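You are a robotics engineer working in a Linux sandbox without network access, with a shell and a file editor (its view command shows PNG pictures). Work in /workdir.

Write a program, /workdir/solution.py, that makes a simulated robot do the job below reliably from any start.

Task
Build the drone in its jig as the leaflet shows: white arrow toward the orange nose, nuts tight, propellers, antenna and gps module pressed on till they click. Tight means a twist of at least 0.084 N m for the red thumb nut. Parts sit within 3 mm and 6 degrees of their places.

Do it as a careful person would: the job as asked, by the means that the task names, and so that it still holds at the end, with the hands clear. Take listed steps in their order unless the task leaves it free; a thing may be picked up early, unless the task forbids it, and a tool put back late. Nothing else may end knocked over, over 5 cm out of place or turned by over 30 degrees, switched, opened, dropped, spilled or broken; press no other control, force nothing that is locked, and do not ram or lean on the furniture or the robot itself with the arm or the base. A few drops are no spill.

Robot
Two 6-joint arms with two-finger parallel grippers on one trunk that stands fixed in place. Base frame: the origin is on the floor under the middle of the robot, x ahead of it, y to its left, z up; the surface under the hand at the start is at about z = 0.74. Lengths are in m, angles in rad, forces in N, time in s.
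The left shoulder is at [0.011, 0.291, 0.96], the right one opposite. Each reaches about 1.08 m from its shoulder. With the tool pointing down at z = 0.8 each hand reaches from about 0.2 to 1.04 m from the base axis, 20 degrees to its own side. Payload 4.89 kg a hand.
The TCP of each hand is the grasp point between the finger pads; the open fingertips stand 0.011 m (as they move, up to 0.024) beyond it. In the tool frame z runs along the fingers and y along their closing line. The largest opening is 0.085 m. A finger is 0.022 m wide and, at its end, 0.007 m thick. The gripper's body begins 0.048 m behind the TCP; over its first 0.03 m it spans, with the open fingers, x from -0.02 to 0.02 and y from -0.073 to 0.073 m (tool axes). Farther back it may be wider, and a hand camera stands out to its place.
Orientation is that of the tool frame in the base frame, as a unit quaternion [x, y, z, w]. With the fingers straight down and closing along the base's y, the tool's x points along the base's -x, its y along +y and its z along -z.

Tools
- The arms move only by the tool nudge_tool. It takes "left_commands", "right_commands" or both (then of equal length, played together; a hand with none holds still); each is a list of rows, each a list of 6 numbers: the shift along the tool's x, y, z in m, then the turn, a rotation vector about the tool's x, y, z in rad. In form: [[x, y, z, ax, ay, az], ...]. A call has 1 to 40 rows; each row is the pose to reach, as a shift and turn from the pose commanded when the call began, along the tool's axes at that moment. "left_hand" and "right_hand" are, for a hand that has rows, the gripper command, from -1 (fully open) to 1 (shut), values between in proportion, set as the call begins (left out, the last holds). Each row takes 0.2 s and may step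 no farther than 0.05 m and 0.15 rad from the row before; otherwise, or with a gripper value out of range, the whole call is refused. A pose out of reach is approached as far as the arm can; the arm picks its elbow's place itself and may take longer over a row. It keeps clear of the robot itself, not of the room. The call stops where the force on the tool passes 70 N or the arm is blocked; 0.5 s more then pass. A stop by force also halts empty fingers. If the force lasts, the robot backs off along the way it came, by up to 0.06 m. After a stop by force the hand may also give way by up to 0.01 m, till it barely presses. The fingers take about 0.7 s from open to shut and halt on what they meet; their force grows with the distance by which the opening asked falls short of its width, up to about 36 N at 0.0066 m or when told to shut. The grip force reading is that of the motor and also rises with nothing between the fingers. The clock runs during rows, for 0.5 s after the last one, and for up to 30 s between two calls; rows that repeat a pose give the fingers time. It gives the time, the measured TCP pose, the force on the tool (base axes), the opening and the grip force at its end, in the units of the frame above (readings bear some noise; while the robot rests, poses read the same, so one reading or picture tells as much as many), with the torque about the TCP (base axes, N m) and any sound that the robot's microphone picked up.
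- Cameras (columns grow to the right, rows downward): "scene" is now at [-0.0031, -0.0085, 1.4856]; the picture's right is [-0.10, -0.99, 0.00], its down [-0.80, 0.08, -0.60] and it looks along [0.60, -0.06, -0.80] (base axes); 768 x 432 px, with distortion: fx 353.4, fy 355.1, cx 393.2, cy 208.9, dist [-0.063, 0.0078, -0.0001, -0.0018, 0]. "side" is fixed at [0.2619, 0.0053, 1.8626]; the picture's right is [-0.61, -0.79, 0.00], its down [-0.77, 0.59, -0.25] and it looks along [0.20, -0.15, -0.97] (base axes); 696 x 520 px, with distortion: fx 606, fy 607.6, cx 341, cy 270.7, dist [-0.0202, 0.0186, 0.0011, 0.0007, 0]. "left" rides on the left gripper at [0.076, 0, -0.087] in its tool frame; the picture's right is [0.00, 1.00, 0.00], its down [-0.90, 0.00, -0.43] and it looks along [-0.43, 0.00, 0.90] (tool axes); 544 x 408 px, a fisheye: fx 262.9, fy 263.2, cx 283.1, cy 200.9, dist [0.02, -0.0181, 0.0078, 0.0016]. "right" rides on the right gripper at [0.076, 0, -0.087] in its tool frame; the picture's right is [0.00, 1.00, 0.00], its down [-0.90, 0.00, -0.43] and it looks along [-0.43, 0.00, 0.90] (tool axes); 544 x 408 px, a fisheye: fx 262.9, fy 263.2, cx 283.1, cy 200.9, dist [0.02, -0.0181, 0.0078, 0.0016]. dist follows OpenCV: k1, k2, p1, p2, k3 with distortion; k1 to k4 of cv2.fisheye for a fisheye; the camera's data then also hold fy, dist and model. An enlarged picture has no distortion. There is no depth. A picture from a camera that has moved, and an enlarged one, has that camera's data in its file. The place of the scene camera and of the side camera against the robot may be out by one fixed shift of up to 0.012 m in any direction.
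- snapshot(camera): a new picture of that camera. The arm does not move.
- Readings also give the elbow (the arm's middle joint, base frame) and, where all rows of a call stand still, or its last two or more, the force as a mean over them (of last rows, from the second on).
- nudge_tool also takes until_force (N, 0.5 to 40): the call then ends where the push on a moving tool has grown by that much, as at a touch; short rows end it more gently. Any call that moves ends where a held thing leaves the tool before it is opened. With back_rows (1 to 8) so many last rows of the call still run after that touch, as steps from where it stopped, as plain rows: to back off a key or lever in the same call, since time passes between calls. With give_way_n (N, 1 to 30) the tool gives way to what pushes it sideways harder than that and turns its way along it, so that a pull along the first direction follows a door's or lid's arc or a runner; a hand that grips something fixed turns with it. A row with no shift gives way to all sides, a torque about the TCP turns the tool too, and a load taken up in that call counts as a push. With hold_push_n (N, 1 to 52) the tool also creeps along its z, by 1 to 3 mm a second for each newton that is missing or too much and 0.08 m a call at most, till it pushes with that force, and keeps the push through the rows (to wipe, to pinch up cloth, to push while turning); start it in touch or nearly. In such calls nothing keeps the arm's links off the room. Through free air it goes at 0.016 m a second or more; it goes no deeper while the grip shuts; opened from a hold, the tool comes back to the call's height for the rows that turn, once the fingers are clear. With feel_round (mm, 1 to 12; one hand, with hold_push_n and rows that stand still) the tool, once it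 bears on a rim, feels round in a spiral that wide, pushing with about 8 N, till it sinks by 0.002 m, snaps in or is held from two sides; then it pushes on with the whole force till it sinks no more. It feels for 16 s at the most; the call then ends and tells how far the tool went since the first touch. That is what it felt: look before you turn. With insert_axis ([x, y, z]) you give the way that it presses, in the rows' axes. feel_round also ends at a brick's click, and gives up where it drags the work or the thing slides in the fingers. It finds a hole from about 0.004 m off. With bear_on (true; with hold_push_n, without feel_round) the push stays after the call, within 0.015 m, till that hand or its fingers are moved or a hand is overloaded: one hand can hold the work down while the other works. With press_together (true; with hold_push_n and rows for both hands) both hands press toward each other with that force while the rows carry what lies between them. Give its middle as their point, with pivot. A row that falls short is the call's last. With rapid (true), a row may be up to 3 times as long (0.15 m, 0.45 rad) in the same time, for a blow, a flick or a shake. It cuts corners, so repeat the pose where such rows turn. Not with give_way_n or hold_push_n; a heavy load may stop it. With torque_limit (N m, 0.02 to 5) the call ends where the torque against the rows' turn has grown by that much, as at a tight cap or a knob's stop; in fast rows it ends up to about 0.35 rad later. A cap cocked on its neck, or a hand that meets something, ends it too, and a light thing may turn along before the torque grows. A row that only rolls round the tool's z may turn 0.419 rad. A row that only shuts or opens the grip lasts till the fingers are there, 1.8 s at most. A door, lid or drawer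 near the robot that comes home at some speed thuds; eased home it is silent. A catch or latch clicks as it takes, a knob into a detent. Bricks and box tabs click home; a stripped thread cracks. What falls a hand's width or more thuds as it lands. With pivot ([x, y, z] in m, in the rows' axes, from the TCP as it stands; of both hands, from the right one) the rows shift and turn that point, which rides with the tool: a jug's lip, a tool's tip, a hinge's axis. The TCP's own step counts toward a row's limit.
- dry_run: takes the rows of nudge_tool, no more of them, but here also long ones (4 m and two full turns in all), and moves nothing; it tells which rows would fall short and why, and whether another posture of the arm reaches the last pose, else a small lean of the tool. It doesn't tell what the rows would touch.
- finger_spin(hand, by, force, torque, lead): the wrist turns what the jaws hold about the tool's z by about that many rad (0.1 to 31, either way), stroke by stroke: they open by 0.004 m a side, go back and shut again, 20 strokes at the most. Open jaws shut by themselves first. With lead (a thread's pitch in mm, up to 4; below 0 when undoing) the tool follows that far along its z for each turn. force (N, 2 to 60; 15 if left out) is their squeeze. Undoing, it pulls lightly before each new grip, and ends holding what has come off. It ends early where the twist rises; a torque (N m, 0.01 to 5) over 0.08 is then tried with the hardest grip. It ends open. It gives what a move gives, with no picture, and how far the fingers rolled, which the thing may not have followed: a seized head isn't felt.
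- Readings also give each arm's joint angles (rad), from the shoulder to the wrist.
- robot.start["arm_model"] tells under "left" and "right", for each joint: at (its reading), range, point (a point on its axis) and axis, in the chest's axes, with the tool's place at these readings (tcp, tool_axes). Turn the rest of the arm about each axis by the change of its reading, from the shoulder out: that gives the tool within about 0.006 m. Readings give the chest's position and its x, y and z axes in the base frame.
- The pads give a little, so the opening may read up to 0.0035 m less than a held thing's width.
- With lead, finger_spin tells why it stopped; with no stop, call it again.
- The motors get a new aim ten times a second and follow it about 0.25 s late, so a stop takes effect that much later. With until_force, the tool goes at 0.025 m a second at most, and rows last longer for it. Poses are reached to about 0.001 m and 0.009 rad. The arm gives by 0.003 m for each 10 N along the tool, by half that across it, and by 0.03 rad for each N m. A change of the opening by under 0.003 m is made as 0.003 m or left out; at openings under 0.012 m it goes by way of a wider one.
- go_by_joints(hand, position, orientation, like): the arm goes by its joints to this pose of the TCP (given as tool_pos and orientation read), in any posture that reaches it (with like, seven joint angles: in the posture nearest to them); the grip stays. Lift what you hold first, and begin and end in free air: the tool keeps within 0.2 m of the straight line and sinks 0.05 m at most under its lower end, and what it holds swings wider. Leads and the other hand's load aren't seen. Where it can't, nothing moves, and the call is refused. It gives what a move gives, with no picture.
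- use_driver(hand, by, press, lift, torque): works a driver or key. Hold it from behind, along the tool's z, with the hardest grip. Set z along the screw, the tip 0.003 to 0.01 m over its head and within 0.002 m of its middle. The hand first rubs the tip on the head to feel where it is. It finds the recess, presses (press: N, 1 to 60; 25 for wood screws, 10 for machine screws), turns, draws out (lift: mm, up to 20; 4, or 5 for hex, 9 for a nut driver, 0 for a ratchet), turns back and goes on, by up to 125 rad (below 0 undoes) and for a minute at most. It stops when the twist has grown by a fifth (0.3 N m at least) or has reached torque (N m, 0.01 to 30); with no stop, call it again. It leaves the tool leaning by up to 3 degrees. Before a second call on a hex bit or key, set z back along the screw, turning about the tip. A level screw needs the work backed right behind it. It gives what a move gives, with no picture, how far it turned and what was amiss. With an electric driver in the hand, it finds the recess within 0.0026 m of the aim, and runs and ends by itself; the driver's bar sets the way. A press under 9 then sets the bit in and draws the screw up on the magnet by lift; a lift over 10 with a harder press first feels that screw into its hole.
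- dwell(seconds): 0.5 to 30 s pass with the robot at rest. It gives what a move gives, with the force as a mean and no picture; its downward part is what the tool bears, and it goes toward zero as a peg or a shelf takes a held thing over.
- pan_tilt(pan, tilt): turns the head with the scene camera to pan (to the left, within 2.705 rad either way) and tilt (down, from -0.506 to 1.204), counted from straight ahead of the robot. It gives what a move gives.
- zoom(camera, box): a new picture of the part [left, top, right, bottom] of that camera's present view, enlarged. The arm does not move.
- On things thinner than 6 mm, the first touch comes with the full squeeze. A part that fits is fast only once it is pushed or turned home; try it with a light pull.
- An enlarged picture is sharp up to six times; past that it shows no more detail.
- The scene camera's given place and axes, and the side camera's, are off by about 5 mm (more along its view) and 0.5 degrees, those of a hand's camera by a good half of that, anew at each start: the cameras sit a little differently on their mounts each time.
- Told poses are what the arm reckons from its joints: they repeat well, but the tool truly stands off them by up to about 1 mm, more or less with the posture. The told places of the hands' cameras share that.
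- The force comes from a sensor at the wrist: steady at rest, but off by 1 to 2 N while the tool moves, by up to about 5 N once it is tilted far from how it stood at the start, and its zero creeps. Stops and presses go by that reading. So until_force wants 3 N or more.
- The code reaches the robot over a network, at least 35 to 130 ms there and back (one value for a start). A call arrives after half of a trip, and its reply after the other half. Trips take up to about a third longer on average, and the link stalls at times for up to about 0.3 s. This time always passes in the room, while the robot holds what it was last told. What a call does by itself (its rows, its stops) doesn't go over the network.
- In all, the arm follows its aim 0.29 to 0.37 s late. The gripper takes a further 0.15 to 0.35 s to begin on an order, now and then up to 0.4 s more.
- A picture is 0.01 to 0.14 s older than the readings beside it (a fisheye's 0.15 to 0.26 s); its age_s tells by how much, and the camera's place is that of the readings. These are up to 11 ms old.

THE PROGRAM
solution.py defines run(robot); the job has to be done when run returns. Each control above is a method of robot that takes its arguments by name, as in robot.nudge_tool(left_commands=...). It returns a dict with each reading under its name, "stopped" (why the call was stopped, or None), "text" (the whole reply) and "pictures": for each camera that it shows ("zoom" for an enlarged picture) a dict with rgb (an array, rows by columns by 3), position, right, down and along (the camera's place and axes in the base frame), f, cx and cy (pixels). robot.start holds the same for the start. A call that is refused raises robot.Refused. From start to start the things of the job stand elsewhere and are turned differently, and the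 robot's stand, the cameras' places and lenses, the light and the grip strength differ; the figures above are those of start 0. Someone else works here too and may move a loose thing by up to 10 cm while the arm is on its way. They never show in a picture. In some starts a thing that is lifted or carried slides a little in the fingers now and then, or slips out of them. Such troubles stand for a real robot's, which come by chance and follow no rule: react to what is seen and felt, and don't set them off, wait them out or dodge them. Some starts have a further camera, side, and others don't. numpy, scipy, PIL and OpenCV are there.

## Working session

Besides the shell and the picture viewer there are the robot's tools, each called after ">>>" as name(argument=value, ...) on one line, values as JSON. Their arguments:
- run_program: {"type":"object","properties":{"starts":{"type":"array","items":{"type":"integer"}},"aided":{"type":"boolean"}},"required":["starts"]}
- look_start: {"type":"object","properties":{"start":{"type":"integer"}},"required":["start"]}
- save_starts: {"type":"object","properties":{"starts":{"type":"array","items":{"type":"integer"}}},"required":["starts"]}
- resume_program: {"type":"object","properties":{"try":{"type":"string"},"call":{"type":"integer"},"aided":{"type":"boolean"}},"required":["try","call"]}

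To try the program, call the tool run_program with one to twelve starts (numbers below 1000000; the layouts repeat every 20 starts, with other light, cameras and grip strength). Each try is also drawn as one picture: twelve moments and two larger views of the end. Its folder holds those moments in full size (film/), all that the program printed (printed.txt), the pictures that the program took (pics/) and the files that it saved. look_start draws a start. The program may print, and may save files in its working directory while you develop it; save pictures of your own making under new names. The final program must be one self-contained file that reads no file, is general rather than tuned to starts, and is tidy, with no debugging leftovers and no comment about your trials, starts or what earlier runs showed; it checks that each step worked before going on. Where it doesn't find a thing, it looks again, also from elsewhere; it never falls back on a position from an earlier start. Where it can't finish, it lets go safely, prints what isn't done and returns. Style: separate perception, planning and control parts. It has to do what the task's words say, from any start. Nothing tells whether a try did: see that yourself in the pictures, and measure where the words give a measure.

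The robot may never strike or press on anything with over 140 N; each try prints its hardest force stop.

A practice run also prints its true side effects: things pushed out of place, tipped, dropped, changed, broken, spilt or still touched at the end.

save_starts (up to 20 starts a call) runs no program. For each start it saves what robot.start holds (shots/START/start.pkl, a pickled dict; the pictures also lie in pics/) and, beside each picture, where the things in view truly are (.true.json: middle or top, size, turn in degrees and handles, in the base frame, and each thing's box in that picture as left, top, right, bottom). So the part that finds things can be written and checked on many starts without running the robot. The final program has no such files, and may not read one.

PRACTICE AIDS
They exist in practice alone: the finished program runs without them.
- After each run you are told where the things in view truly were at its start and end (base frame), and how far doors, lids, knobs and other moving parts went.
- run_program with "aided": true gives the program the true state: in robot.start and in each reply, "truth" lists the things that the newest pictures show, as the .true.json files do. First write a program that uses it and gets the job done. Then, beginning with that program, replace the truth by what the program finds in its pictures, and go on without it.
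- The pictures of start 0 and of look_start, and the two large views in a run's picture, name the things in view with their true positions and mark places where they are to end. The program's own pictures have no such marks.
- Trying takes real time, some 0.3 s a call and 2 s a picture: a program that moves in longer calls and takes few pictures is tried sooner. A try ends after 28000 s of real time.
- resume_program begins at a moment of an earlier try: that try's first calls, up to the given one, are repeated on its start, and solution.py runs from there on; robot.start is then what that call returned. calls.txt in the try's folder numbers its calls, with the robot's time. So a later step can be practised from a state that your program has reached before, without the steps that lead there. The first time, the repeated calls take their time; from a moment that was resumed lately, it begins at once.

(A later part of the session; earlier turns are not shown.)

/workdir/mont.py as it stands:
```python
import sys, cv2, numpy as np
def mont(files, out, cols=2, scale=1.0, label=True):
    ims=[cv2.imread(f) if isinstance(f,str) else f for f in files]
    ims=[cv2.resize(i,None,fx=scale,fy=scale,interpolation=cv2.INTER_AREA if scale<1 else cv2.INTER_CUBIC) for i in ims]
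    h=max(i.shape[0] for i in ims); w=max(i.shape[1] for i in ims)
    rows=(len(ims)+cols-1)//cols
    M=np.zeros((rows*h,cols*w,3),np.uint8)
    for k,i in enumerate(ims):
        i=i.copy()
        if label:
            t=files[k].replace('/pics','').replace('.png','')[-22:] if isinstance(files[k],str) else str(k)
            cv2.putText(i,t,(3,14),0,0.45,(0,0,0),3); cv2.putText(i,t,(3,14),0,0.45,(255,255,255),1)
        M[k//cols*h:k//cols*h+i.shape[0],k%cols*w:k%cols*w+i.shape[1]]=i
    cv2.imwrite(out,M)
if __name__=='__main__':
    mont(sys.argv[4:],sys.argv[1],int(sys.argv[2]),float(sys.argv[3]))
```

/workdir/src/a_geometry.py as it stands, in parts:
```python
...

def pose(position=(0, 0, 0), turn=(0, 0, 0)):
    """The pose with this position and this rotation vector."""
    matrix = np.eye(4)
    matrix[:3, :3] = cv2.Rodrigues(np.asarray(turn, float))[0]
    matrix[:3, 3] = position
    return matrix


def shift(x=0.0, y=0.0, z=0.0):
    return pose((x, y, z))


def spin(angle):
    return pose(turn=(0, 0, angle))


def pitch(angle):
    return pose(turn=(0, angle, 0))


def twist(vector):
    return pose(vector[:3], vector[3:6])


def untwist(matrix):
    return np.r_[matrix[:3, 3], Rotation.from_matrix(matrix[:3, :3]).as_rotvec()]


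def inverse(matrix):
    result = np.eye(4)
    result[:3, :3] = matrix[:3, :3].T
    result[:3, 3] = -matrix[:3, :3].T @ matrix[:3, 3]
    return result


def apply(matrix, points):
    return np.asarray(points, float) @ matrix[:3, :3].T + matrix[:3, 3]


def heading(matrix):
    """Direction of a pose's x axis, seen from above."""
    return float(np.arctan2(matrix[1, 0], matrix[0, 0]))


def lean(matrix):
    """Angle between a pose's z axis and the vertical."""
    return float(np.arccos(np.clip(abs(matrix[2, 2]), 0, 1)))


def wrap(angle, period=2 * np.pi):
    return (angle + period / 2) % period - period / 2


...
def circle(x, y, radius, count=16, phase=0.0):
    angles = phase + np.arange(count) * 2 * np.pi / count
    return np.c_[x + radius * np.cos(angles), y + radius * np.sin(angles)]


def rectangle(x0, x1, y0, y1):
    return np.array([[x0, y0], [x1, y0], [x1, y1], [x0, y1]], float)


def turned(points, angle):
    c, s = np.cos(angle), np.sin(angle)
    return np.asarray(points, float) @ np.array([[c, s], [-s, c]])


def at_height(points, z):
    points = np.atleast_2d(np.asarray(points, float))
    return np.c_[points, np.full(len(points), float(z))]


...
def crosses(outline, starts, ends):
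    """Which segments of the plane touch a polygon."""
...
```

```bash
cd /workdir
python3 - <<'E'
import pickle,cv2,numpy as np
from mont import mont
ims=[]
for s in range(20):
    d=pickle.load(open(f'shots/{s}/start.pkl','rb'))
    o=[]
    for c in ('left','right','scene'):
        im=d['pictures'][c]['rgb']; h=cv2.cvtColor(im.astype(np.float32)/255,cv2.COLOR_RGB2HSV)
        m=(h[...,0]>180)&(h[...,0]<235)&(h[...,1]>0.12)&(h[...,2]>0.3)
        o.append(f"{c[0]} {np.median(im[m],axis=0).astype(int)} h{np.median(h[m][:,0]):.0f} s{np.median(h[m][:,1]):.2f}")
    print(s,*o)
for s in range(4):
    L=pickle.load(open(f'runs/006_start{s}/log.pkl','rb'))
    ims+=[L[k][2]['rgb'][...,::-1] for k in (2,3,0,1)]
    if s==0: print([(e[2]['f'],e[2]['rgb'].shape) for e in L[:9]])
mont(ims,'/tmp/a.png',4,0.7)
E
```

```text
0 l [168 218 254] h204 s0.32 r [150 183 209] h206 s0.28 s [119 162 194] h205 s0.37
1 l [127 157 182] h207 s0.30 r [111 144 172] h207 s0.36 s [137 165 186] h206 s0.26
2 l [153 189 215] h205 s0.28 r [141 172 196] h206 s0.29 s [116 154 179] h205 s0.34
3 l [137 179 233] h214 s0.41 r [152 190 222] h208 s0.31 s [126 163 200] h209 s0.37
4 l [152 182 204] h205 s0.25 r [155 192 220] h205 s0.30 s [114 147 166] h204 s0.33
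5 l [145 173 195] h206 s0.25 r [135 163 185] h207 s0.27 s [119 152 175] h204 s0.32
6 l [141 179 209] h206 s0.33 r [139 178 211] h208 s0.35 s [125 167 200] h206 s0.37
7 l [133 170 197] h205 s0.33 r [130 166 193] h206 s0.33 s [106 145 168] h203 s0.33
8 l [126 163 193] h207 s0.35 r [128 167 197] h206 s0.35 s [118 161 188] h202 s0.38
9 l [129 170 208] h209 s0.38 r [117 149 178] h209 s0.35 s [110 143 170] h206 s0.36
10 l [143 180 209] h205 s0.31 r [149 184 216] h209 s0.32 s [123 160 194] h208 s0.36
11 l [176 215 247] h207 s0.28 r [173 205 236] h210 s0.26 s [150 189 217] h205 s0.29
12 l [124 153 179] h208 s0.31 r [117 155 187] h208 s0.37 s [115 152 183] h207 s0.40
13 l [125 155 177] h205 s0.29 r [136 169 189] h203 s0.29 s [133 164 182] h202 s0.27
14 l [134 171 200] h207 s0.33 r [149 179 206] h209 s0.28 s [101 137 158] h203 s0.33
15 l [157 193 224] h208 s0.30 r [141 175 197] h203 s0.29 s [126 163 195] h208 s0.34
16 l [136 171 207] h209 s0.34 r [136 160 192] h214 s0.30 s [114 150 178] h208 s0.37
17 l [173 207 236] h207 s0.26 r [160 196 226] h207 s0.29 s [144 184 216] h207 s0.30
18 l [166 207 228] h200 s0.26 r [147 201 235] h204 s0.38 s [141 167 185] h203 s0.24
19 l [125 160 194] h210 s0.35 r [134 167 198] h210 s0.33 s [119 156 189] h208 s0.38
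[(421.7, (544, 544, 3)), (422.0, (544, 544, 3)), (421.7, (544, 544, 3)), (422.0, (544, 544, 3)), (651.6, (544, 544, 3)), (721.0, (544, 544, 3)), (741.6, (544, 544, 3)), (649.3, (544, 544, 3)), (728.1, (544, 544, 3))]
```

View /tmp/a.png

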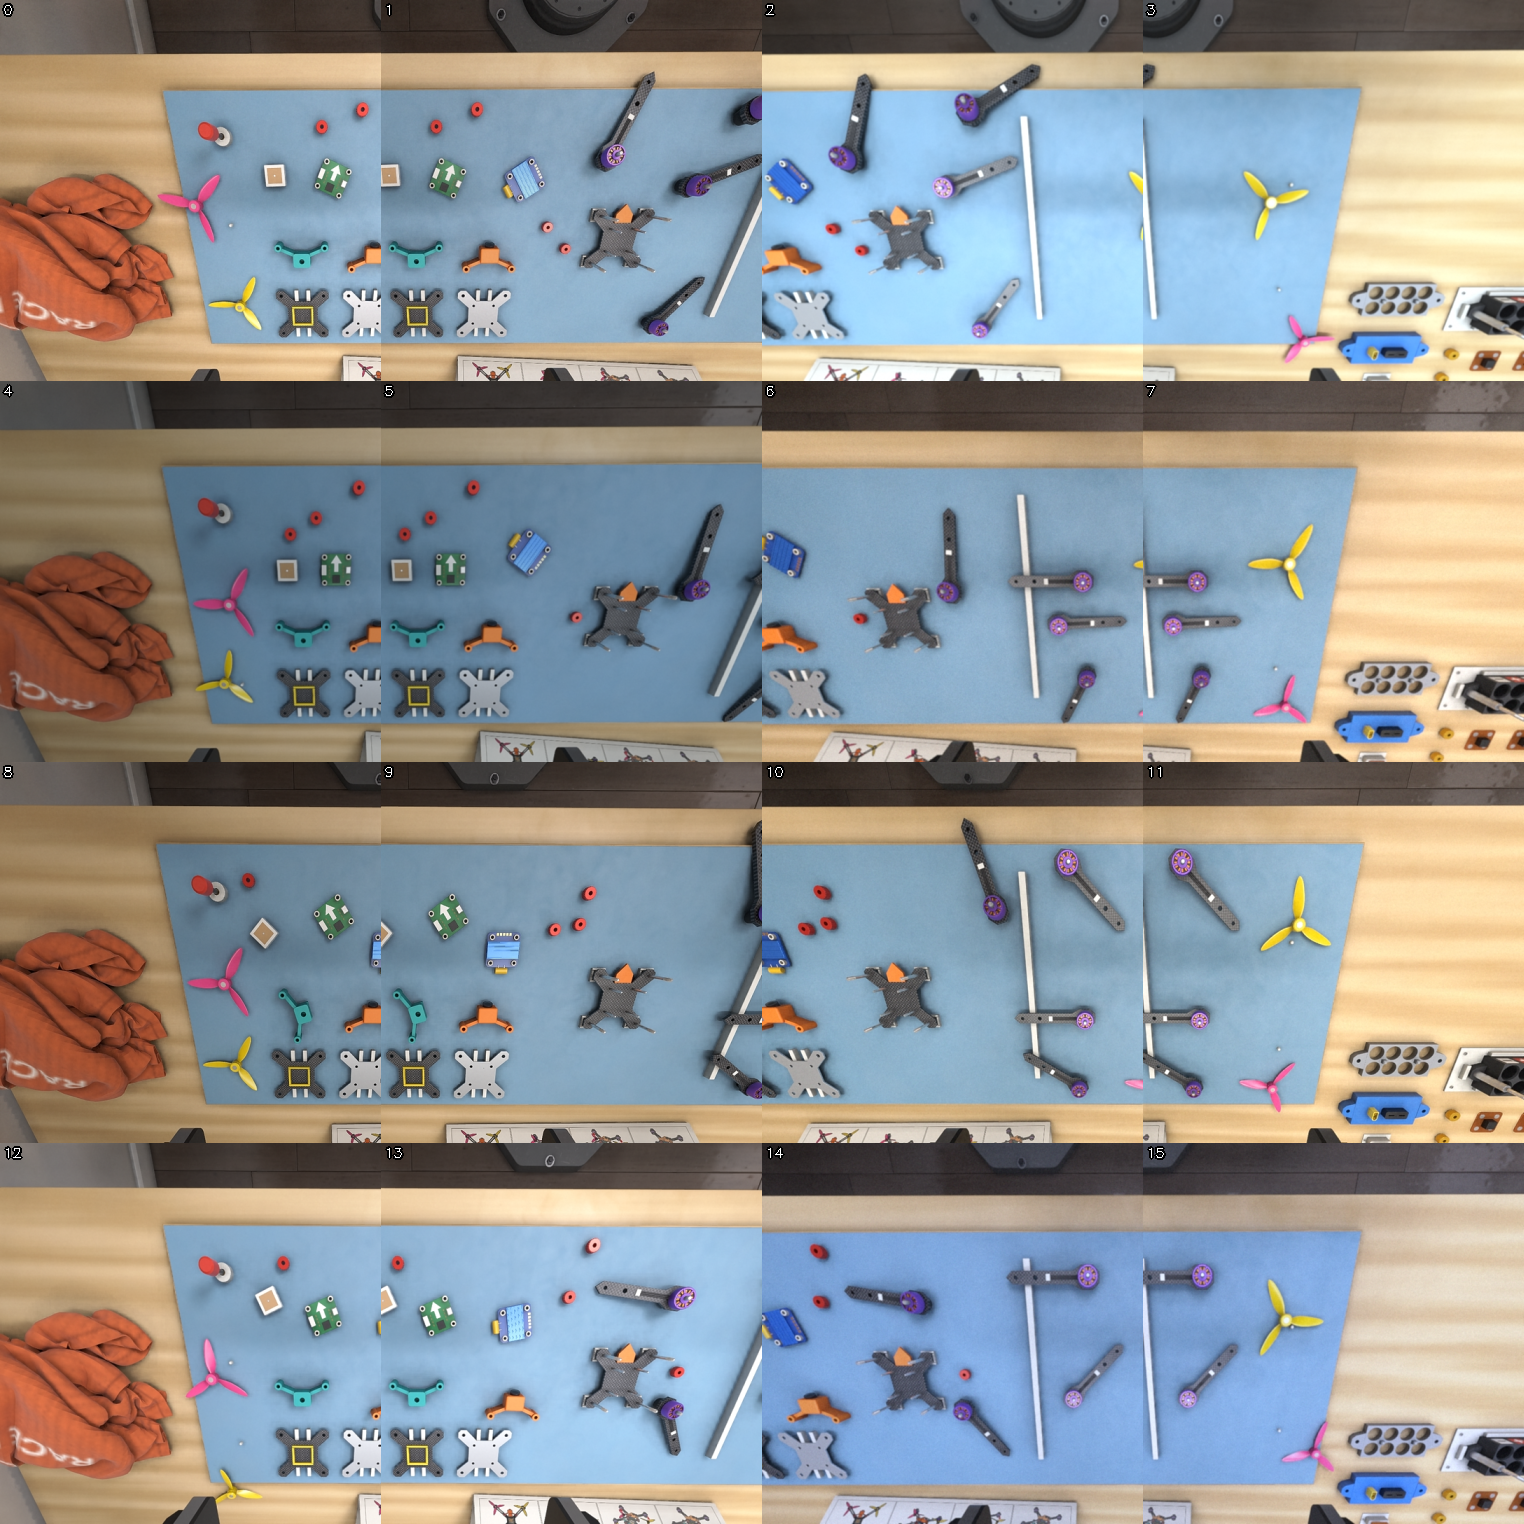

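```bash
cd /workdir; cat > src/b_kit.py <<'E'


# ======================================================================================
# The kit: shapes of the parts and their places as the leaflet shows them
# ======================================================================================

TABLE_Z = 740.0
MAT_Z = 750.0
BOLT, PIN = 31.82, 15.18            # half the spacing of the outer bolts and the inner pins
BOLT_TOP, PIN_TOP = 55.4, 41.5      # over the mat
CORNERS = [(1, 1), (-1, 1), (-1, -1), (1, -1)]
MOTOR_X = 62.45                     # from an arm's outer hole to its motor
SOCKET_X = 18.9                     # from the tail mount's sleeves to its antenna socket
QUARTERS = [k * np.pi / 2 for k in range(4)]
ALL_ROUND = [k * np.pi / 12 for k in range(24)]


@dataclass
class Solid:
    """A convex upright prism."""
    outline: np.ndarray
    bottom: float
    top: float
    colour: str

    @property
    def corners(self):
        return np.vstack([at_height(self.outline, self.bottom), at_height(self.outline, self.top)])


@dataclass
class Grip:
    """Where fingers take a part, in its own axes."""
    x: float            # middle of the pads
    tips: float         # height of the fingertips
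    side: float         # direction in which the hand's camera stands
    width: float
    cost: float = 0.0
    lift: float = 2.0   # how much higher the fingertips may stay if something is in the way


class Shape:
    """A part's solids (for colour and cover) and its sharp edges (for measuring)."""

    def __init__(self, name, key, count=1, symmetry=1):
        self.name, self.count, self.symmetry = name, count, symmetry
        self.key_colour, self.key_point, self.key_radius = key      # its most telling patch
        self.solids, self.grips = [], []
        self.leans = [0.0]                                          # usual pitches at rest
        self.points, self.tangents, self.posts = np.zeros((0, 3)), np.zeros((0, 3)), np.zeros((0, 4))

    def solid(self, outline, bottom, top, colour):
        self.solids.append(Solid(np.asarray(outline, float), bottom, top, colour))

    def edge(self, points, tangents):
        self.points = np.vstack([self.points, points])
        self.tangents = np.vstack([self.tangents, tangents])

    def ring(self, x, y, z, radius):
        around = circle(0, 0, 1, int(np.clip(5 * radius, 12, 36)))
        self.edge(at_height([x, y] + radius * around, z), at_height(turned(around, np.pi / 2), 0))

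    def path(self, corners, z, closed=False):
        corners = at_height(corners, z)
        for a, b in zip(corners, np.roll(corners, -1, axis=0) if closed else corners[1:]):
            length = np.linalg.norm(b - a)
            count = max(2, int(length / 2.5))
            share = (np.arange(count)[:, None] + 0.5) / count
            self.edge(a + share * (b - a), np.tile((b - a) / length, (count, 1)))

    def post(self, x, y, bottom, top, radius):
        """The two sides of an upright cylinder, wherever it is seen from."""
        heights = np.linspace(bottom, top, max(3, int((top - bottom) / 2)))
        self.posts = np.vstack([self.posts, [(x, y, z, s * radius) for z in heights for s in (-1, 1)]])

    def edges(self, eye):
        """Edge points and their directions as seen from eye (in the part's axes)."""
        toward = eye[:2] - self.posts[:, :2]
        distance = np.linalg.norm(toward, axis=1, keepdims=True)
        radius = self.posts[:, 3:]
        sine = np.minimum(np.abs(radius) / distance, 1)
        toward = toward / distance
        sides = (self.posts[:, :2] + radius * np.sqrt(1 - sine ** 2) * turned(toward, np.pi / 2)
                 + np.abs(radius) * sine * toward)
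        return (np.vstack([self.points, np.c_[sides, self.posts[:, 2]]]),
                np.vstack([self.tangents, np.tile([0.0, 0.0, 1.0], (len(sides), 1))]))

    @property
    def corners(self):
        return np.vstack([solid.corners for solid in self.solids])

    @property
    def middle(self):
        return (self.corners.min(axis=0) + self.corners.max(axis=0)) / 2


def add_star(shape, bottom, top, colour):
    """The outline that the three plates share: a square with four diagonal tabs."""
    half, tab, reach, bevel = 22.85, 8.0, 53.4, 5.2
    end = np.array([(reach - bevel, -tab), (reach, bevel - tab), (reach, tab - bevel), (reach - bevel, tab)])
    notch = half - tab * np.sqrt(2)
    quarter = np.vstack([[half, notch], turned(end, np.pi / 4), [notch, half]])
    shape.path(np.vstack([turned(quarter, a) for a in QUARTERS]), top, closed=True)
    shape.solid(rectangle(-half, half, -half, half), bottom, top, colour)
    for angle in (np.pi / 4, -np.pi / 4):
        shape.solid(turned(np.vstack([end, -end]), angle), bottom, top, colour)


def make_frame():
    shape = Shape("base plate", ("orange", (33, 0, 13), 10))
    add_star(shape, 10, 13, "grey")
    nose = [(22.85, -11), (33.8, -11), (46.7, 0), (33.8, 11), (22.85, 11)]
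    shape.solid(nose, 10, 13, "orange")
    shape.path(nose, 13)
    for sx, sy in CORNERS:
        shape.solid(circle(sx * BOLT, sy * BOLT, 1.9, 8), 13, BOLT_TOP - 1, None)
        shape.solid(circle(sx * PIN, sy * PIN, 1.5, 8), 13, PIN_TOP - 1, None)
        shape.post(sx * BOLT, sy * BOLT, 20, BOLT_TOP - 12, 1.87)
        shape.post(sx * BOLT, sy * BOLT, BOLT_TOP - 9, BOLT_TOP - 2, 1.98)
        shape.post(sx * PIN, sy * PIN, 19, PIN_TOP - 3, 1.5)
    return shape


def make_arm():
    """Origin: the underside of the outer hole; x runs to the motor."""
    shape = Shape("motor arm", ("purple", (MOTOR_X, 0, 16), 11), count=4)
    side = np.array([(-34.9, 0), (-27.5, 6.92), (44.5, 6.92), (54.4, 12.9), (68.4, 12.9), (76.35, 5.94)])
    other = side[::-1] * [1, -1]
    clip = rectangle(12.7, 17.7, -3.5, 3.5)
    shape.solid(circle(MOTOR_X, 0, 8.2), -13, 0, "grey")
    shape.solid(np.vstack([side[:3], other[3:5]]), 0, 5, "grey")
    shape.solid(np.vstack([side[2:], other[:4]]), 0, 5, "grey")
    shape.solid(clip, 5, 6.75, "white")
    shape.solid(circle(MOTOR_X, 0, 11.7), 8.3, 19, "purple")
    shape.solid(circle(MOTOR_X, 0, 2.5, 8), 19, 28.5, None)
    shape.path(np.vstack([side, other[:-1]]), 5, closed=True)
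    shape.path(clip, 6.75, closed=True)
    shape.ring(0, 0, 5, 2.57)
    shape.ring(-23.52, 0, 5, 2.1)
    shape.post(MOTOR_X, 0, 9.5, 17.5, 11.7)
    shape.post(MOTOR_X, 0, 21.5, 26.5, 2.48)
    for z, radius in ((8.3, 11.7), (18.66, 11.7), (19.64, 9.44), (20.77, 5.48), (29, 1.59)):
        shape.ring(MOTOR_X, 0, z, radius)
    shape.leans = [0.0, -0.14, -0.3]
    shape.grips = [Grip(31, -3, np.pi, 13.8, lift=4), Grip(31, -3, 0, 13.8, cost=8, lift=4)]
    return shape


def make_plate(name, key, colour):
    shape = Shape(name, key, symmetry=4)
    add_star(shape, 0, 2.5, colour)
    for sx, sy in CORNERS:
        shape.ring(sx * BOLT, sy * BOLT, 2.5, 2.55)
    shape.grips = [Grip(0, -3, side, 45.7, lift=3.5) for side in QUARTERS]
    return shape


def make_clamp():
    shape = make_plate("clamp plate", ("silver", (0, 0, 2.5), 22), "silver")
    for sx, sy in CORNERS:
        shape.ring(sx * PIN, sy * PIN, 2.5, 2.03)
    return shape


def make_top():
    shape = make_plate("top plate", ("yellow", (0, 0, 7), 16), "grey")
    for angle in QUARTERS:
        shape.solid(turned(rectangle(12.7, 15.8, -15.8, 15.8), angle), 2.5, 6, "yellow")
    shape.path(rectangle(-15.8, 15.8, -15.8, 15.8), 7, closed=True)
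    shape.path(rectangle(-12.72, 12.72, -12.72, 12.72), 6, closed=True)
    return shape


def add_grommets(shape):
    for sx, sy in CORNERS:
        shape.solid(circle(sx * PIN, sy * PIN, 3.36, 12), 5, 9, "white")
        shape.solid(circle(sx * PIN, sy * PIN, 1.9, 8), 8.9, 9, None)
        shape.ring(sx * PIN, sy * PIN, 9, 3.36)
        shape.ring(sx * PIN, sy * PIN, 9, 1.94)


def make_speed_controller():
    shape = Shape("speed controller", ("blue", (0, 0, 6), 20))
    half = 20.85
    shape.solid(np.vstack([turned([(half, -18), (half, 18)], a) for a in QUARTERS]), 3.5, 5.1, "blue")
    shape.solid(rectangle(-10.5, 10.5, -20.5, 20.5), 5.1, 7.5, "blue")
    shape.solid(rectangle(-28.5, -21.5, -8, 8), 2.5, 7.5, "yellow")
    for angle in QUARTERS:
        shape.path(turned([(half, -17), (half, 17)], angle), 5.1)
    for y in range(-8, 9, 4):
        shape.path(rectangle(16.8, 20, y - 1.4, y + 1.4), 5.15, closed=True)
    add_grommets(shape)
    shape.grips = [Grip(0, 1.2, side, 2 * half, lift=1) for side in (0, np.pi)]
    return shape


def make_flight_controller():
    shape = Shape("flight controller", ("green", (0, 0, 5), 18))
    half = 18.85
    arrow = [(-2, -2.55), (7.9, -2.55), (7.9, -7.05), (17.5, 0), (7.9, 7.05), (7.9, 2.55), (-2, 2.55)]
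    chip, socket = rectangle(-15.9, -5.9, -5, 5), rectangle(-6, 6, 12.9, 18.8)
    shape.solid(rectangle(-half, half, -half, half), 3.3, 4.9, "green")
    shape.solid(arrow[2:5], 4.9, 5.1, "white")
    shape.solid(rectangle(-2, 7.9, -2.55, 2.55), 4.9, 5.1, "white")
    shape.solid(chip, 4.9, 6.1, "grey")
    shape.solid(socket, 4.9, 8, "white")
    shape.solid(rectangle(-4.2, 4.2, -18.8, -12.2), 4.9, 8, "silver")
    for angle in QUARTERS:
        shape.path(turned([(half, -12), (half, 12)], angle), 4.9)
    for outline, z in ((arrow, 5.2), (chip, 6.1), (socket, 8)):
        shape.path(outline, z, closed=True)
    add_grommets(shape)
    shape.grips = [Grip(0, 1.2, side, 2 * half, lift=1) for side in QUARTERS]
    return shape


def make_bracket(name, colour, half, front, top):
    """Camera pod and tail mount: a block on two webs; the origin lies between the sleeves."""
    shape = Shape(name, (colour, (18, 0, top), 12))
    shape.solid(rectangle(8, front, -half, half), 0, top, colour)
    for s in (-1, 1):
        shape.solid(np.array([(8, 11), (12, 12.5), (4.5, 29.5), (1.2, 27.5)]) * [1, s], 0, 20, colour)
        shape.solid(circle(0, s * BOLT, 5.16, 12), 0, 24, colour)
        shape.ring(0, s * BOLT, 24, 5.16)
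        shape.ring(0, s * BOLT, 24, 2.45)
        shape.post(0, s * BOLT, 3, 22, 5.16)
    shape.grips = [Grip(25, 8, np.pi, 2 * half, lift=4), Grip(25, 8, 0, 2 * half, cost=1.5, lift=4)]
    return shape


def make_pod():
    shape = make_bracket("camera pod", "orange", 12.5, 28.7, 22.5)
    shape.solid(rectangle(28.7, 34, -6.5, 6.5), 7, 18, None)
    return shape


def make_tail():
    shape = make_bracket("tail mount", "teal", 11.92, 27.82, 21.9)
    shape.ring(SOCKET_X, 0, 21.9, 3.47)
    for x in (8, 27.82):
        shape.path([(x, -8), (x, 8)], 21.9)
    for y in (-11.92, 11.92):
        shape.path([(11, y), (25, y)], 21.9)
    return shape


def make_nut():
    shape = Shape("thumb nut", ("red", (0, 0, 8), 6.5), count=4, symmetry=0)
    shape.solid(circle(0, 0, 6.6), 0, 11, "red")
    shape.ring(0, 0, 11, 6.6)
    shape.ring(0, 0, 11, 2.3)
    shape.ring(0, 0, 0.4, 6.7)
    shape.post(0, 0, 1.5, 9.5, 6.8)
    shape.grips = [Grip(0, 1.8, side, 13.2) for side in ALL_ROUND]
    return shape


def make_gps():
    shape = Shape("gps module", ("tan", (0, 0, 14), 9), symmetry=4)
    shape.solid(rectangle(-12.4, 12.4, -12.4, 12.4), 0, 13.4, "silver")
    shape.solid(rectangle(-9, 9, -9, 9), 13.9, 14, "tan")
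    shape.path(rectangle(-9, 9, -9, 9), 14, closed=True)
    shape.path(rectangle(-12.4, 12.4, -12.4, 12.4), 13.4, closed=True)
    shape.ring(0, 0, 14.45, 1.12)
    shape.grips = [Grip(0, 6.5, side, 25, lift=1.5) for side in QUARTERS]
    return shape


def make_antenna():
    shape = Shape("antenna", ("red", (0, 0, 59), 8), symmetry=0)
    shape.solid(circle(0, 0, 3, 8), 0, 13, None)
    shape.solid(circle(0, 0, 2.48, 8), 13, 48, "grey")
    shape.solid(circle(0, 0, 7.9), 48, 66, "red")
    shape.solid(circle(0, 0, 6), 66, 68, "red")
    shape.post(0, 0, 17, 46, 2.48)
    shape.post(0, 0, 49, 65, 7.9)
    for z, radius in ((48, 7.9), (66, 7.9), (68, 6)):
        shape.ring(0, 0, z, radius)
    shape.grips = [Grip(0, 49, side, 15.8) for side in ALL_ROUND]
    return shape


def make_propeller(colour, hand):
    """The two colours have blades of opposite hand."""
    shape = Shape(f"{colour} propeller", (colour, (0, 0, 9), 14), count=2, symmetry=3)
    blade = np.array([(7, -2.5, 2.5), (17, -5.6, 2.5), (27, -6.2, 3), (40, -4.6, 3.6), (51, -0.8, 4.5),
                      (51, 0.8, 4.5), (40, 4.6, 5.4), (27, 6.2, 6), (17, 5.6, 6.5), (7, 2.5, 6.5)])
    for k in range(3):
        shape.solid(turned(blade[:, :2] * [1, hand], k * 2 * np.pi / 3), 3.8, 5.2, colour)
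    shape.solid(circle(0, 0, 7.46), 0, 15.2, colour)
    shape.solid(circle(0, 0, 3.44, 12), 16.4, 16.5, None)
    shape.post(0, 0, 8, 14.5, 7.46)
    for z, radius in ((16.5, 3.44), (15.2, 7.46), (10.8, 7.46)):
        shape.ring(0, 0, z, radius)
    shape.grips = [Grip(0, 8.5, side, 14.9, lift=1) for side in ALL_ROUND]
    return shape


FRAME, ARM, CLAMP, TOP = make_frame(), make_arm(), make_clamp(), make_top()
SPEED, FLIGHT, POD, TAIL = make_speed_controller(), make_flight_controller(), make_pod(), make_tail()
NUT, GPS, ANTENNA = make_nut(), make_gps(), make_antenna()
PINK, YELLOW = make_propeller("pink", 1), make_propeller("yellow", -1)
PARTS = [ARM, TOP, CLAMP, SPEED, FLIGHT, POD, TAIL, ANTENNA, NUT, GPS, PINK, YELLOW]


# The gripper, in tool axes.

MAX_OPENING = 85.0


def tip_length(opening):
    """How far the fingertips stand beyond the TCP."""
    return float(np.interp(opening, [0, 17, 30, 42, 64, 85], [24.1, 24.2, 23.6, 22.2, 17.9, 10.8]))


def gripper_solids(opening):
    tip, y = tip_length(opening), opening / 2
    solids = [Solid(rectangle(-20, 20, -73, 73), -95, -48, None)]
    for s in (-1, 1):
        solids += [Solid(rectangle(-11.3, 11.3, y, y + 8) * [1, s], tip - 20, tip, None),
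                   Solid(rectangle(-11.3, 11.3, y, y + 13) * [1, s], tip - 38, tip - 20, None),
                   Solid(rectangle(-20, 20, y - 1, y + 20) * [1, s], tip - 52, tip - 38, None),
                   Solid(rectangle(-20, 20, y - 8, y + 40) * [1, s], -50, tip - 48, None)]
    return solids
E
cat > src/c_perception.py <<'E'


# ======================================================================================
# Perception
# ======================================================================================

MAT_TINT = np.array([0.69, 0.86, 1.0], np.float32)
HUES = {        # middle and half width of the hue in degrees, least and greatest saturation
    "red": (0, 13, 0.30, 2), "orange": (24, 11, 0.50, 2), "tan": (29, 14, 0.22, 0.62),
    "yellow": (50, 10, 0.48, 2), "green": (132, 30, 0.20, 2), "teal": (177, 14, 0.30, 2),
    "blue": (226, 18, 0.43, 2), "purple": (274, 26, 0.18, 2), "pink": (331, 15, 0.25, 2),
    "mat": (205, 16, 0.15, 0.47), "wood": (36, 14, 0.14, 0.62),
}


def ramp(value, middle, width):
    return np.clip((value - middle) / width + 0.5, 0, 1)


class View:
    """One picture with its camera; blind holds the gripper's solids in the base frame."""

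    def __init__(self, picture, mount, tool, opening):
        self.rgb = np.asarray(picture["rgb"])
        self.size = np.array(self.rgb.shape[1::-1])
        self.focal = np.array([picture["f"], picture.get("fy", picture["f"])])
        self.centre = np.array([picture["cx"], picture["cy"]])
        self.fisheye = picture["dist"] if picture.get("model") == "fisheye" else None
        self.told = shift(*1000 * np.asarray(picture["position"]))
        axes = np.array([picture["right"], picture["down"], picture["along"]]).T
        self.told[:3, :3] = Rotation.from_matrix(axes).as_matrix()
        self.mount = mount
        self.tool, self.gripper = tool, gripper_solids(opening)
        self.cache = {}

    @property
    def pose(self):
        return self.told @ self.mount

    @property
    def eye(self):
        return self.pose[:3, 3]

    def lens(self, local):
        """Pixels of points in the camera's axes."""
        if self.fisheye is None:
            return local[:, :2] / np.maximum(local[:, 2:], 1) * self.focal + self.centre
        off_axis = np.maximum(np.hypot(local[:, 0], local[:, 1]), 1e-9)
        angle = np.arctan2(off_axis, local[:, 2])
        angle = angle * np.polyval(np.r_[self.fisheye[::-1], 1], np.minimum(angle, 1.3) ** 2)
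        return local[:, :2] * (angle / off_axis)[:, None] * self.focal + self.centre

    def project(self, points):
        return self.lens(apply(inverse(self.pose), np.atleast_2d(points)))

    def ray(self, pixel):
        return self.pose[:3, :3] @ np.r_[(pixel - self.centre) / self.focal, 1]

    def on_level(self, pixel, z):
        ray = self.ray(pixel)
        return self.eye + ray * (z - self.eye[2]) / ray[2]

    def depth(self, point):
        return apply(inverse(self.pose), point)[2]

    def covers(self, pixels, margin=2):
        return ((pixels >= margin) & (pixels <= self.size - 1 - margin)).all(axis=1)

    def cached(self, key, make):
        if key not in self.cache:
            self.cache[key] = make()
        return self.cache[key]

    def lab(self):
        return self.cached("lab", lambda: cv2.GaussianBlur(
            cv2.cvtColor(self.rgb.astype(np.float32) / 255, cv2.COLOR_RGB2Lab), (0, 0), 0.9))

    def gain(self):
        """Channel gains that give the mat its true tint and a brightness of one."""
        sample = self.rgb[::6, ::6].astype(np.float32) / 255
        hue, saturation, value = cv2.split(cv2.cvtColor(sample, cv2.COLOR_RGB2HSV))
        mat = (hue > 190) & (hue < 222) & (saturation > 0.18) & (saturation < 0.5) & (value > 0.3)
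        if mat.mean() < 0.04:
            return np.full(3, 1.3, np.float32)
        return MAT_TINT / np.median(sample[mat], axis=0)

    def hsv(self, step):
        small = cv2.resize(self.rgb[:self.size[1] // step * step, :self.size[0] // step * step],
                           tuple(self.size // step), interpolation=cv2.INTER_AREA)
        balanced = small.astype(np.float32) / 255 * self.cached("gain", self.gain)
        return cv2.split(cv2.cvtColor(balanced, cv2.COLOR_RGB2HSV))

    def blind(self, step):
        """Where the gripper hides the scene, in the picture reduced by step."""
        mask = np.zeros(tuple(self.size // step)[::-1], np.uint8)
        for solid in self.gripper:
            fill_hull(mask, (self.project(apply(self.tool, solid.corners)) + 0.5) / step - 0.5, 1)
        return mask > 0

    def colour(self, name, step=1):
        """How much each pixel of the picture, reduced by step, has this colour (0 to 1)."""
        def make():
            hue, saturation, value = self.cached(("hsv", step), lambda: self.hsv(step))
            plain = 1 - ramp(saturation, 0.17, 0.10)
            if name == "grey":
                share = np.maximum(plain * (1 - ramp(value, 0.95, 0.2)), 1 - ramp(value, 0.30, 0.15))
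            elif name == "silver":
                share = plain * ramp(value, 0.52, 0.2)
            elif name == "white":
                share = (1 - ramp(saturation, 0.22, 0.14)) * ramp(value, 0.72, 0.3)
            else:
                middle, width, least, most = HUES[name]
                share = ((1 - ramp(np.abs(wrap(hue - middle, 360)), width, 6)) * ramp(value, 0.16, 0.1)
                         * ramp(saturation, least, 0.12) * (1 - ramp(saturation, most, 0.12)))
            return (share * ~self.cached(("blind", step), lambda: self.blind(step))).astype(np.float32)
        return self.cached((name, step), make)


def fill_hull(image, pixels, value):
    hull = cv2.convexHull(np.round(np.clip(pixels, -4000, 4000) * 8).astype(np.int32))
    cv2.fillConvexPoly(image, hull, value, cv2.LINE_8, 3)


def hidden(points, eye, place, solids):
    """Which points these solids, standing at place, hide from eye."""
    back = inverse(place)
    points, eye = apply(back, points), apply(back, eye)
    way = eye - points
    rise = np.where(np.abs(way[:, 2]) < 1e-6, 1e-6, way[:, 2])
    covered = np.zeros(len(points), bool)
    for solid in solids:
        middle = solid.outline.mean(axis=0)
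        spokes = solid.outline - middle
        lengths = np.linalg.norm(spokes, axis=1, keepdims=True)
        a, b = (solid.bottom + 0.1 - points[:, 2]) / rise, (solid.top - 0.1 - points[:, 2]) / rise
        enter, leave = np.maximum(np.minimum(a, b), 0.002), np.minimum(np.maximum(a, b), 1)
        starts, ends = (points[:, :2] + way[:, :2] * t[:, None] for t in (enter, leave))
        near = np.linalg.norm((starts + ends) / 2 - middle, axis=1) < (
            lengths.max() + np.linalg.norm(ends - starts, axis=1) / 2)
        test = np.flatnonzero((leave > enter) & near & ~covered)
        if len(test) and solid.top - solid.bottom > 0.3:
            covered[test] = crosses(middle + spokes * (1 - 0.25 / lengths), starts[test], ends[test])
    return covered


# Rough poses: slide a drawing of the part over the picture's colours.

def slide(view, shape, place, slack):
    """The best likeness of the part within slack of place, across the view, and that pose."""
    middle = apply(place, shape.key_point)
    depth = view.depth(middle)
    step = max(1, int(round(view.focal[0] / depth / (1.2 if shape.key_radius > 9 else 2.0))))
    scale = view.focal[0] / depth / step
    to_camera = inverse(view.pose) @ place
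    outlines = [(view.lens(apply(to_camera, solid.corners)) + 0.5) / step - 0.5 for solid in shape.solids]
    rim, margin = max(2, int(3 * scale)), int(np.ceil(slack * scale))
    corner = np.floor(np.vstack(outlines).min(axis=0)).astype(int) - rim
    size = np.ceil(np.vstack(outlines).max(axis=0)).astype(int) + rim + 1 - corner
    if depth < 40 or size.max() > 600:
        return 0.0, place
    colours = list(dict.fromkeys(solid.colour for solid in shape.solids))
    drawing = np.zeros(size[::-1], np.uint8)
    layers = list(zip(shape.solids, outlines))
    for solid, outline in layers if inverse(to_camera)[2, 3] > 0 else layers[::-1]:
        fill_hull(drawing, outline - corner, 1 + colours.index(solid.colour))
    around = (cv2.dilate(drawing, np.ones((2 * rim + 1,) * 2, np.uint8)) > 0) & (drawing == 0)
    window = np.array([[1, 0, corner[0] - margin], [0, 1, corner[1] - margin]], float)
    likeness, total = 0.0, 1e-9
    for index, colour in enumerate(colours):
        own = drawing == index + 1
        if colour is None or not own.any():
            continue
        weight = np.sqrt(own.sum()) * (1.5 if colour == shape.key_colour else 1)
        template = own / own.sum() - 0.8 * around / around.sum()
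        patch = cv2.warpAffine(view.colour(colour, step), window, tuple(size + 2 * margin),
                               flags=cv2.INTER_NEAREST | cv2.WARP_INVERSE_MAP)
        likeness = likeness + weight * cv2.matchTemplate(patch, template.astype(np.float32), cv2.TM_CCORR)
        total += weight
    if np.ndim(likeness) == 0:
        return 0.0, place
    _, best, _, where = cv2.minMaxLoc(likeness)
    ray = view.ray(view.project(middle)[0] + (np.array(where) - margin) * step)
    return best / total, shift(*(view.eye + ray * depth - middle)) @ place


def turned_about(place, point, turn):
    """The pose turned by a rotation vector (base axes) about a point of the part."""
    pivot = apply(place, point)
    return shift(*pivot) @ pose(turn=turn) @ shift(*-pivot) @ place


def polish(view, shape, likeness, place, free):
    """Climb to the best likeness by turning the part; if free, also by tipping it."""
    for angle in (0.1, 0.05, 0.025):
        turns = [place[:3, 2] * angle] if shape.symmetry else []
        turns += [place[:3, axis] * angle * 2 for axis in (0, 1) if free]
        for turn in turns:
            for sign in (1, -1):
                for _ in range(3):
                    tried = slide(view, shape, turned_about(place, shape.key_point, sign * turn), 3)
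                    if tried[0] <= likeness + 0.002:
                        break
                    likeness, place = tried
    return likeness, place


def key_patches(view, shape, level):
    """Middles of the patches that have the part's telling colour and size, the clearest first."""
    z = level + shape.key_point[2]
    scale = view.focal[0] / view.depth(view.on_level(view.size / 2, z))
    step = max(1, int(shape.key_radius * scale / 5))
    share, radius = view.colour(shape.key_colour, step), shape.key_radius * scale / step
    peak = cv2.GaussianBlur(share, (0, 0), 0.7 * radius) - cv2.GaussianBlur(share, (0, 0), 1.8 * radius)
    tops = (peak == cv2.dilate(peak, np.ones((int(radius) * 2 + 1,) * 2))) & (peak > 0.05)
    rows, columns = np.nonzero(tops)
    return [(peak[r, c], view.on_level((np.array([c, r]) + 0.5) * step - 0.5, z))
            for r, c in sorted(zip(rows, columns), key=lambda rc: -peak[rc])]


def recognise(view, shape, point, keep=1):
    """The likeliest poses of a part standing upright with its telling patch at point."""
    headings = np.arange(0, 2 * np.pi / shape.symmetry, np.pi / 12) if shape.symmetry else [0.0]
    tries = [slide(view, shape, shift(*point) @ spin(a) @ pitch(shape.leans[len(shape.leans) // 2])
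                   @ shift(*-np.array(shape.key_point)), 0.6 * shape.key_radius) for a in headings]
    scores = np.array([likeness for likeness, _ in tries])
    peaks = np.flatnonzero((scores >= np.roll(scores, 1)) & (scores >= np.roll(scores, -1)))
    return [polish(view, shape, *tries[k], free=False) for k in sorted(peaks, key=lambda k: -scores[k])[:keep]]


# Exact poses: draw the part's edges onto the edges in the pictures.

@dataclass
class Fit:
    pose: np.ndarray
    support: float      # share of the visible edge points that lie on an edge of the picture
    seen: int           # number of visible edge points


def edge_offsets(view, pixels, normals, scales, reach):
    """For each point, the offsets (mm) and strengths of the clearest edges across it."""
    span = int(2.5 * reach * np.median(scales)) + 3
    offsets = np.arange(-span, span + 0.1, 0.5)
    along = turned(normals, np.pi / 2)[:, None]
    line = (pixels[:, None] + offsets[:, None] * normals[:, None]).astype(np.float32)
    profile = sum(cv2.remap(view.lab(), (line + side * along).astype(np.float32), None, cv2.INTER_LINEAR,
                            borderMode=cv2.BORDER_REPLICATE) for side in (-1.5, 0, 1.5)) / 3
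    slope = np.linalg.norm(profile[:, 2:] - profile[:, :-2], axis=2)
    before, here, after = slope[:, :-2], slope[:, 1:-1], slope[:, 2:]
    strength = np.where((here >= before) & (here > after) & (here > 0.8), here, 0)
    exact = offsets[2:-2] + 0.25 * (before - after) / np.minimum(before - 2 * here + after, -1e-6)
    best = np.argsort(-strength, axis=1)[:, :5]
    return (np.take_along_axis(exact, best, 1) / scales[:, None],
            np.minimum(np.take_along_axis(strength, best, 1), 8) ** 2)


def edge_terms(view, shape, place, shown, reach):
    """Edges found near the part's, and how a change of its pose or the camera's mount moves these."""
    to_camera = inverse(view.pose) @ place
    points, tangents = (a[shown] for a in shape.edges(inverse(to_camera)[:3, 3]))
    local = apply(to_camera, points)
    pixels = view.lens(local)
    along = view.lens(apply(to_camera, points + 0.1 * tangents)) - pixels
    normals = turned(along / np.maximum(np.linalg.norm(along, axis=1, keepdims=True), 1e-9), np.pi / 2)
    offsets, strengths = edge_offsets(view, pixels, normals, view.focal[0] / local[:, 2], reach)
    pull = np.c_[normals, -(normals * local[:, :2]).sum(axis=1) / local[:, 2]]
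    own = pull @ to_camera[:3, :3]
    return offsets, strengths, np.c_[own, np.cross(points - shape.middle, own), -pull, -np.cross(local, pull)]


def visible_edges(view, shape, place, others):
    points, tangents = shape.edges(apply(inverse(place), view.eye))
    points = apply(place, points)
    sight = points - view.eye
    end_on = np.abs((tangents @ place[:3, :3].T * sight).sum(axis=1)) > 0.97 * np.linalg.norm(sight, axis=1)
    shown = view.covers(view.project(points)) & ~end_on
    for where, solids in [(place, shape.solids), (view.tool, view.gripper), *others]:
        shown[shown] = ~hidden(points[shown], view.eye, where, solids)
    return shown


def fit_edges(views, shape, guess, spread, reach=1.2, others=(), mount_spread=None):
    """The pose near guess at which the part's edges lie on those of the pictures.

    spread tells how far off guess may be (sideways, upward, in tilt, in heading); others are
    the poses and solids of things that may hide it.  With mount_spread, the mount of the views'
    camera is corrected as well.
    """
    doubt = np.r_[np.array(spread)[[0, 0, 1, 2, 2, 3]], np.repeat(mount_spread or (1e-6, 1e-8), 3)]
    firmness, moved, place = np.diag(doubt ** -2.0), np.zeros(12), guess
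    stages = [r for r in (3.0, 2.0, 1.2, 0.8, 0.5, 0.35, 0.22, 0.15) if r <= reach]
    for stage, width in enumerate(stages):
        if stage in (0, len(stages) - 3):
            shown = [visible_edges(view, shape, place, others) for view in views]
        terms = [edge_terms(v, shape, place, s, width) for v, s in zip(views, shown) if s.any()]
        if not terms:
            return Fit(guess, 0.0, 0)
        offsets, strengths, slopes = (np.vstack(column) for column in zip(*terms))
        change = np.zeros(12)
        for _ in range(6):
            belief = strengths * np.exp(-0.5 * ((offsets - (slopes @ change)[:, None]) / width) ** 2)
            belief /= belief.sum(axis=1, keepdims=True) + 3
            noise = max(0.3, width) ** 2
            change = np.linalg.solve((slopes.T * belief.sum(axis=1)) @ slopes / noise + firmness,
                                     slopes.T @ (belief * offsets).sum(axis=1) / noise - firmness @ moved)
        moved += change
        place = place @ shift(*shape.middle) @ twist(change[:6]) @ shift(*-shape.middle)
        for view in views if mount_spread else []:
            view.mount = view.mount @ twist(change[6:])
    on_edge = (np.abs(offsets - (slopes @ change)[:, None]) < 0.22) & (strengths > 1.5)
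    return Fit(place, float(on_edge.any(axis=1).mean()), len(offsets))
E
cat > dev/lib.py <<'E'
# development only: loads the sources as one namespace
import glob,pickle,json,sys,time
sys.path.insert(0,'/workdir')
for _f in sorted(glob.glob('/workdir/src/[a-y]_*.py')): exec(compile(open(_f).read(),_f,'exec'),globals())
from mont import mont
cv2.setNumThreads(1)
def tp(pr): 
    T=np.eye(4); T[:3,:3]=pr[1]; T[:3,3]=pr[0]*1000; return T
def draw(view,shape,place,others=(),im=None,k=1,solids=False):
    if im is None: im=cv2.resize(view.rgb[...,::-1],None,fx=k,fy=k,interpolation=cv2.INTER_CUBIC).copy()
    if solids:
        for s in shape.solids:
            h=cv2.convexHull(((view.project(apply(place,s.corners))+.5)*k-.5).astype(np.float32)); cv2.polylines(im,[(h*8).astype(np.int32)],True,(0,255,0),1,cv2.LINE_AA,3)
        return im
    sh=visible_edges(view,shape,place,others); P,_=shape.edges(apply(inverse(place),view.eye))
    for p in view.project(apply(place,P[sh])): cv2.circle(im,tuple((((p+.5)*k-.5)*16).astype(int)),int(14*k**.5),(0,255,0),-1,cv2.LINE_AA,4)
    return im
def draw_gripper(view,im,k=1):
    m=view.blind(1).astype(np.uint8); c,_=cv2.findContours(cv2.resize(m,None,fx=k,fy=k,interpolation=cv2.INTER_NEAREST),cv2.RETR_LIST,cv2.CHAIN_APPROX_SIMPLE); cv2.drawContours(im,c,-1,(0,255,255),1); return im
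def show(T): return f"({T[0,3]:.2f},{T[1,3]:.2f},{T[2,3]:.2f} yaw {np.degrees(heading(T)):.2f} lean {np.degrees(lean(T)):.2f})"
E
cat > dev/t1.py <<'E'
from lib import *
mount=pickle.load(open('mount0.pkl','rb'))
L2=pickle.load(open('/workdir/runs/005_start0/log.pkl','rb'))
ims=[]
for e in L2:
    if e[0]=='fingers' and round(e[3]*1000) in (85,42,17):
        v=View(e[1],mount,tp(e[2]),e[3]*1000); ims.append(draw_gripper(v,v.rgb[...,::-1].copy()))
mont(ims,'/tmp/a.png',3)
for s in range(4):
    L=pickle.load(open(f'/workdir/runs/006_start{s}/log.pkl','rb'))
    for h in ('left','right'):
        vs=[View(e[2],np.eye(4),tp(e[3]),85) for e in L if e[1]==h and e[0]!='survey']
        t=time.time()
        v=vs[-1]
        r=recognise(v,FRAME,key_patches(v,FRAME,750)[0][1])[0]
        ps=[]
        for v in vs[:4]:
            l,p=slide(v,FRAME,r[1],8); l,p=polish(v,FRAME,l,p,False)
            f=fit_edges([v],FRAME,p,(3,3,.03,.05)); ps.append(f)
        from scipy.optimize import least_squares
        def res(x): return np.concatenate([untwist(inverse(ps[0].pose@twist(x[:6]))@v.told@twist(x[6:])@inverse(v.told)@f.pose)*[1,1,.5,100,100,200] for v,f in zip(vs,ps)]+[x[6:]*[.03,.03,.03,15,15,15]])
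        x=least_squares(res,np.zeros(12)).x
        for v in vs: v.mount=twist(x[6:])
        f=fit_edges(vs[:4],FRAME,ps[0].pose@twist(x[:6]),(3,3,.002,.05),0.5,mount_spread=(3,.006))
        vs[4].mount=vs[0].mount
        print(s,h,'like %.2f'%r[0],[round(p.support,2) for p in ps],show(f.pose),round(f.support,2),untwist(vs[0].mount).round(4),'t%.2f'%(time.time()-t))
        print('    ',[(fit_edges([v],FRAME,f.pose,(1,.3,.002,.02)).pose[:3,3]-f.pose[:3,3]).round(2).tolist() for v in vs], (inverse(vs[0].tool)@vs[0].told)[:3,3].round(1))
E
cd dev; python3 t1.py
```

```text
0 left like 0.90 [0.7, 0.79, 0.76, 0.72] (595.06,-118.49,750.43 yaw 179.59 lean 0.13) 0.73 [ 0.08   -1.9496  2.9018  0.0038 -0.0059  0.0121] t0.57
     [[0.03, -0.03, 0.07], [-0.03, 0.0, -0.0], [-0.04, 0.04, -0.16], [0.03, 0.05, -0.03], [0.11, 0.14, -0.03]] [ 77.7   0.1 -87. ]
0 right like 0.91 [0.77, 0.86, 0.77, 0.77] (594.84,-119.37,750.93 yaw 179.85 lean 0.16) 0.79 [-9.9400e-02 -2.6132e+00 -1.0630e-01  8.0000e-04 -1.0000e-03  8.3000e-03] t0.40
     [[-0.05, 0.08, 0.06], [0.0, 0.0, 0.06], [0.05, -0.01, -0.08], [-0.05, -0.08, 0.09], [0.02, -0.12, -0.24]] [ 77.   -0.5 -87. ]
1 left like 0.91 [0.74, 0.8, 0.71, 0.71] (794.21,-68.75,750.49 yaw 179.65 lean 0.16) 0.73 [1.6821e+00 1.4045e+00 1.7583e+00 4.0000e-03 1.3000e-03 8.5000e-03] t0.37
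     [[-0.06, -0.01, 0.05], [0.04, -0.02, -0.07], [0.02, 0.13, 0.0], [0.03, -0.05, 0.05], [-0.15, 0.24, -0.04]] [ 77.4  -0.7 -86.7]
1 right like 0.88 [0.78, 0.82, 0.79, 0.75] (794.31,-69.20,750.35 yaw 179.72 lean 0.20) 0.77 [-2.0010e+00 -1.5978e+00  5.6760e+00 -2.5000e-03 -2.6000e-03  1.0000e-02] t0.32
     [[0.02, 0.07, 0.12], [0.05, 0.01, -0.1], [0.04, -0.09, -0.05], [-0.06, 0.01, 0.11], [0.03, 0.07, -0.02]] [ 76.5  -0.5 -87.1]
2 left like 0.86 [0.77, 0.86, 0.77, 0.78] (694.79,81.85,750.94 yaw 179.77 lean 0.22) 0.8 [ 1.9393e+00 -9.4950e-01  6.9966e+00 -2.7000e-03 -4.0000e-03  5.9000e-03] t0.34
     [[-0.01, -0.01, 0.05], [0.06, 0.01, -0.09], [-0.01, 0.04, -0.07], [-0.02, -0.02, 0.13], [0.16, 0.03, -0.09]] [ 77.7  -0.5 -86.6]
2 right like 0.86 [0.85, 0.88, 0.79, 0.79] (694.11,81.06,750.09 yaw -179.88 lean 0.15) 0.8 [ 2.3018e+00 -7.0070e-01  7.4273e+00  1.0000e-04  4.5000e-03 -3.3000e-03] t0.33
     [[-0.07, 0.0, 0.01], [0.02, -0.01, 0.0], [-0.01, 0.17, -0.1], [0.03, -0.12, 0.14], [0.06, -0.08, -0.04]] [ 76.6  -0.5 -86.8]
3 left like 0.90 [0.72, 0.8, 0.81, 0.72] (693.44,-70.80,750.40 yaw 179.67 lean 0.05) 0.74 [-2.4672 -0.9076 -2.7269 -0.0029 -0.0028  0.0073] t0.32
     [[-0.06, 0.01, 0.07], [-0.02, -0.0, 0.03], [0.0, 0.1, -0.12], [0.05, -0.03, -0.05], [-0.03, 0.13, 0.06]] [ 75.6  -1.5 -86.9]
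3 right like 0.79 [0.8, 0.85, 0.8, 0.76] (694.43,-71.02,750.16 yaw 179.34 lean 0.11) 0.77 [ 1.9000e-03  3.3616e+00  3.9474e+00 -4.0000e-04 -4.4000e-03  5.5000e-03] t0.32
     [[-0.06, 0.01, 0.12], [0.01, 0.01, -0.01], [-0.01, 0.19, 0.02], [0.04, -0.07, 0.02], [0.2, 0.01, 0.01]] [ 75.7  -0.3 -87. ]
```

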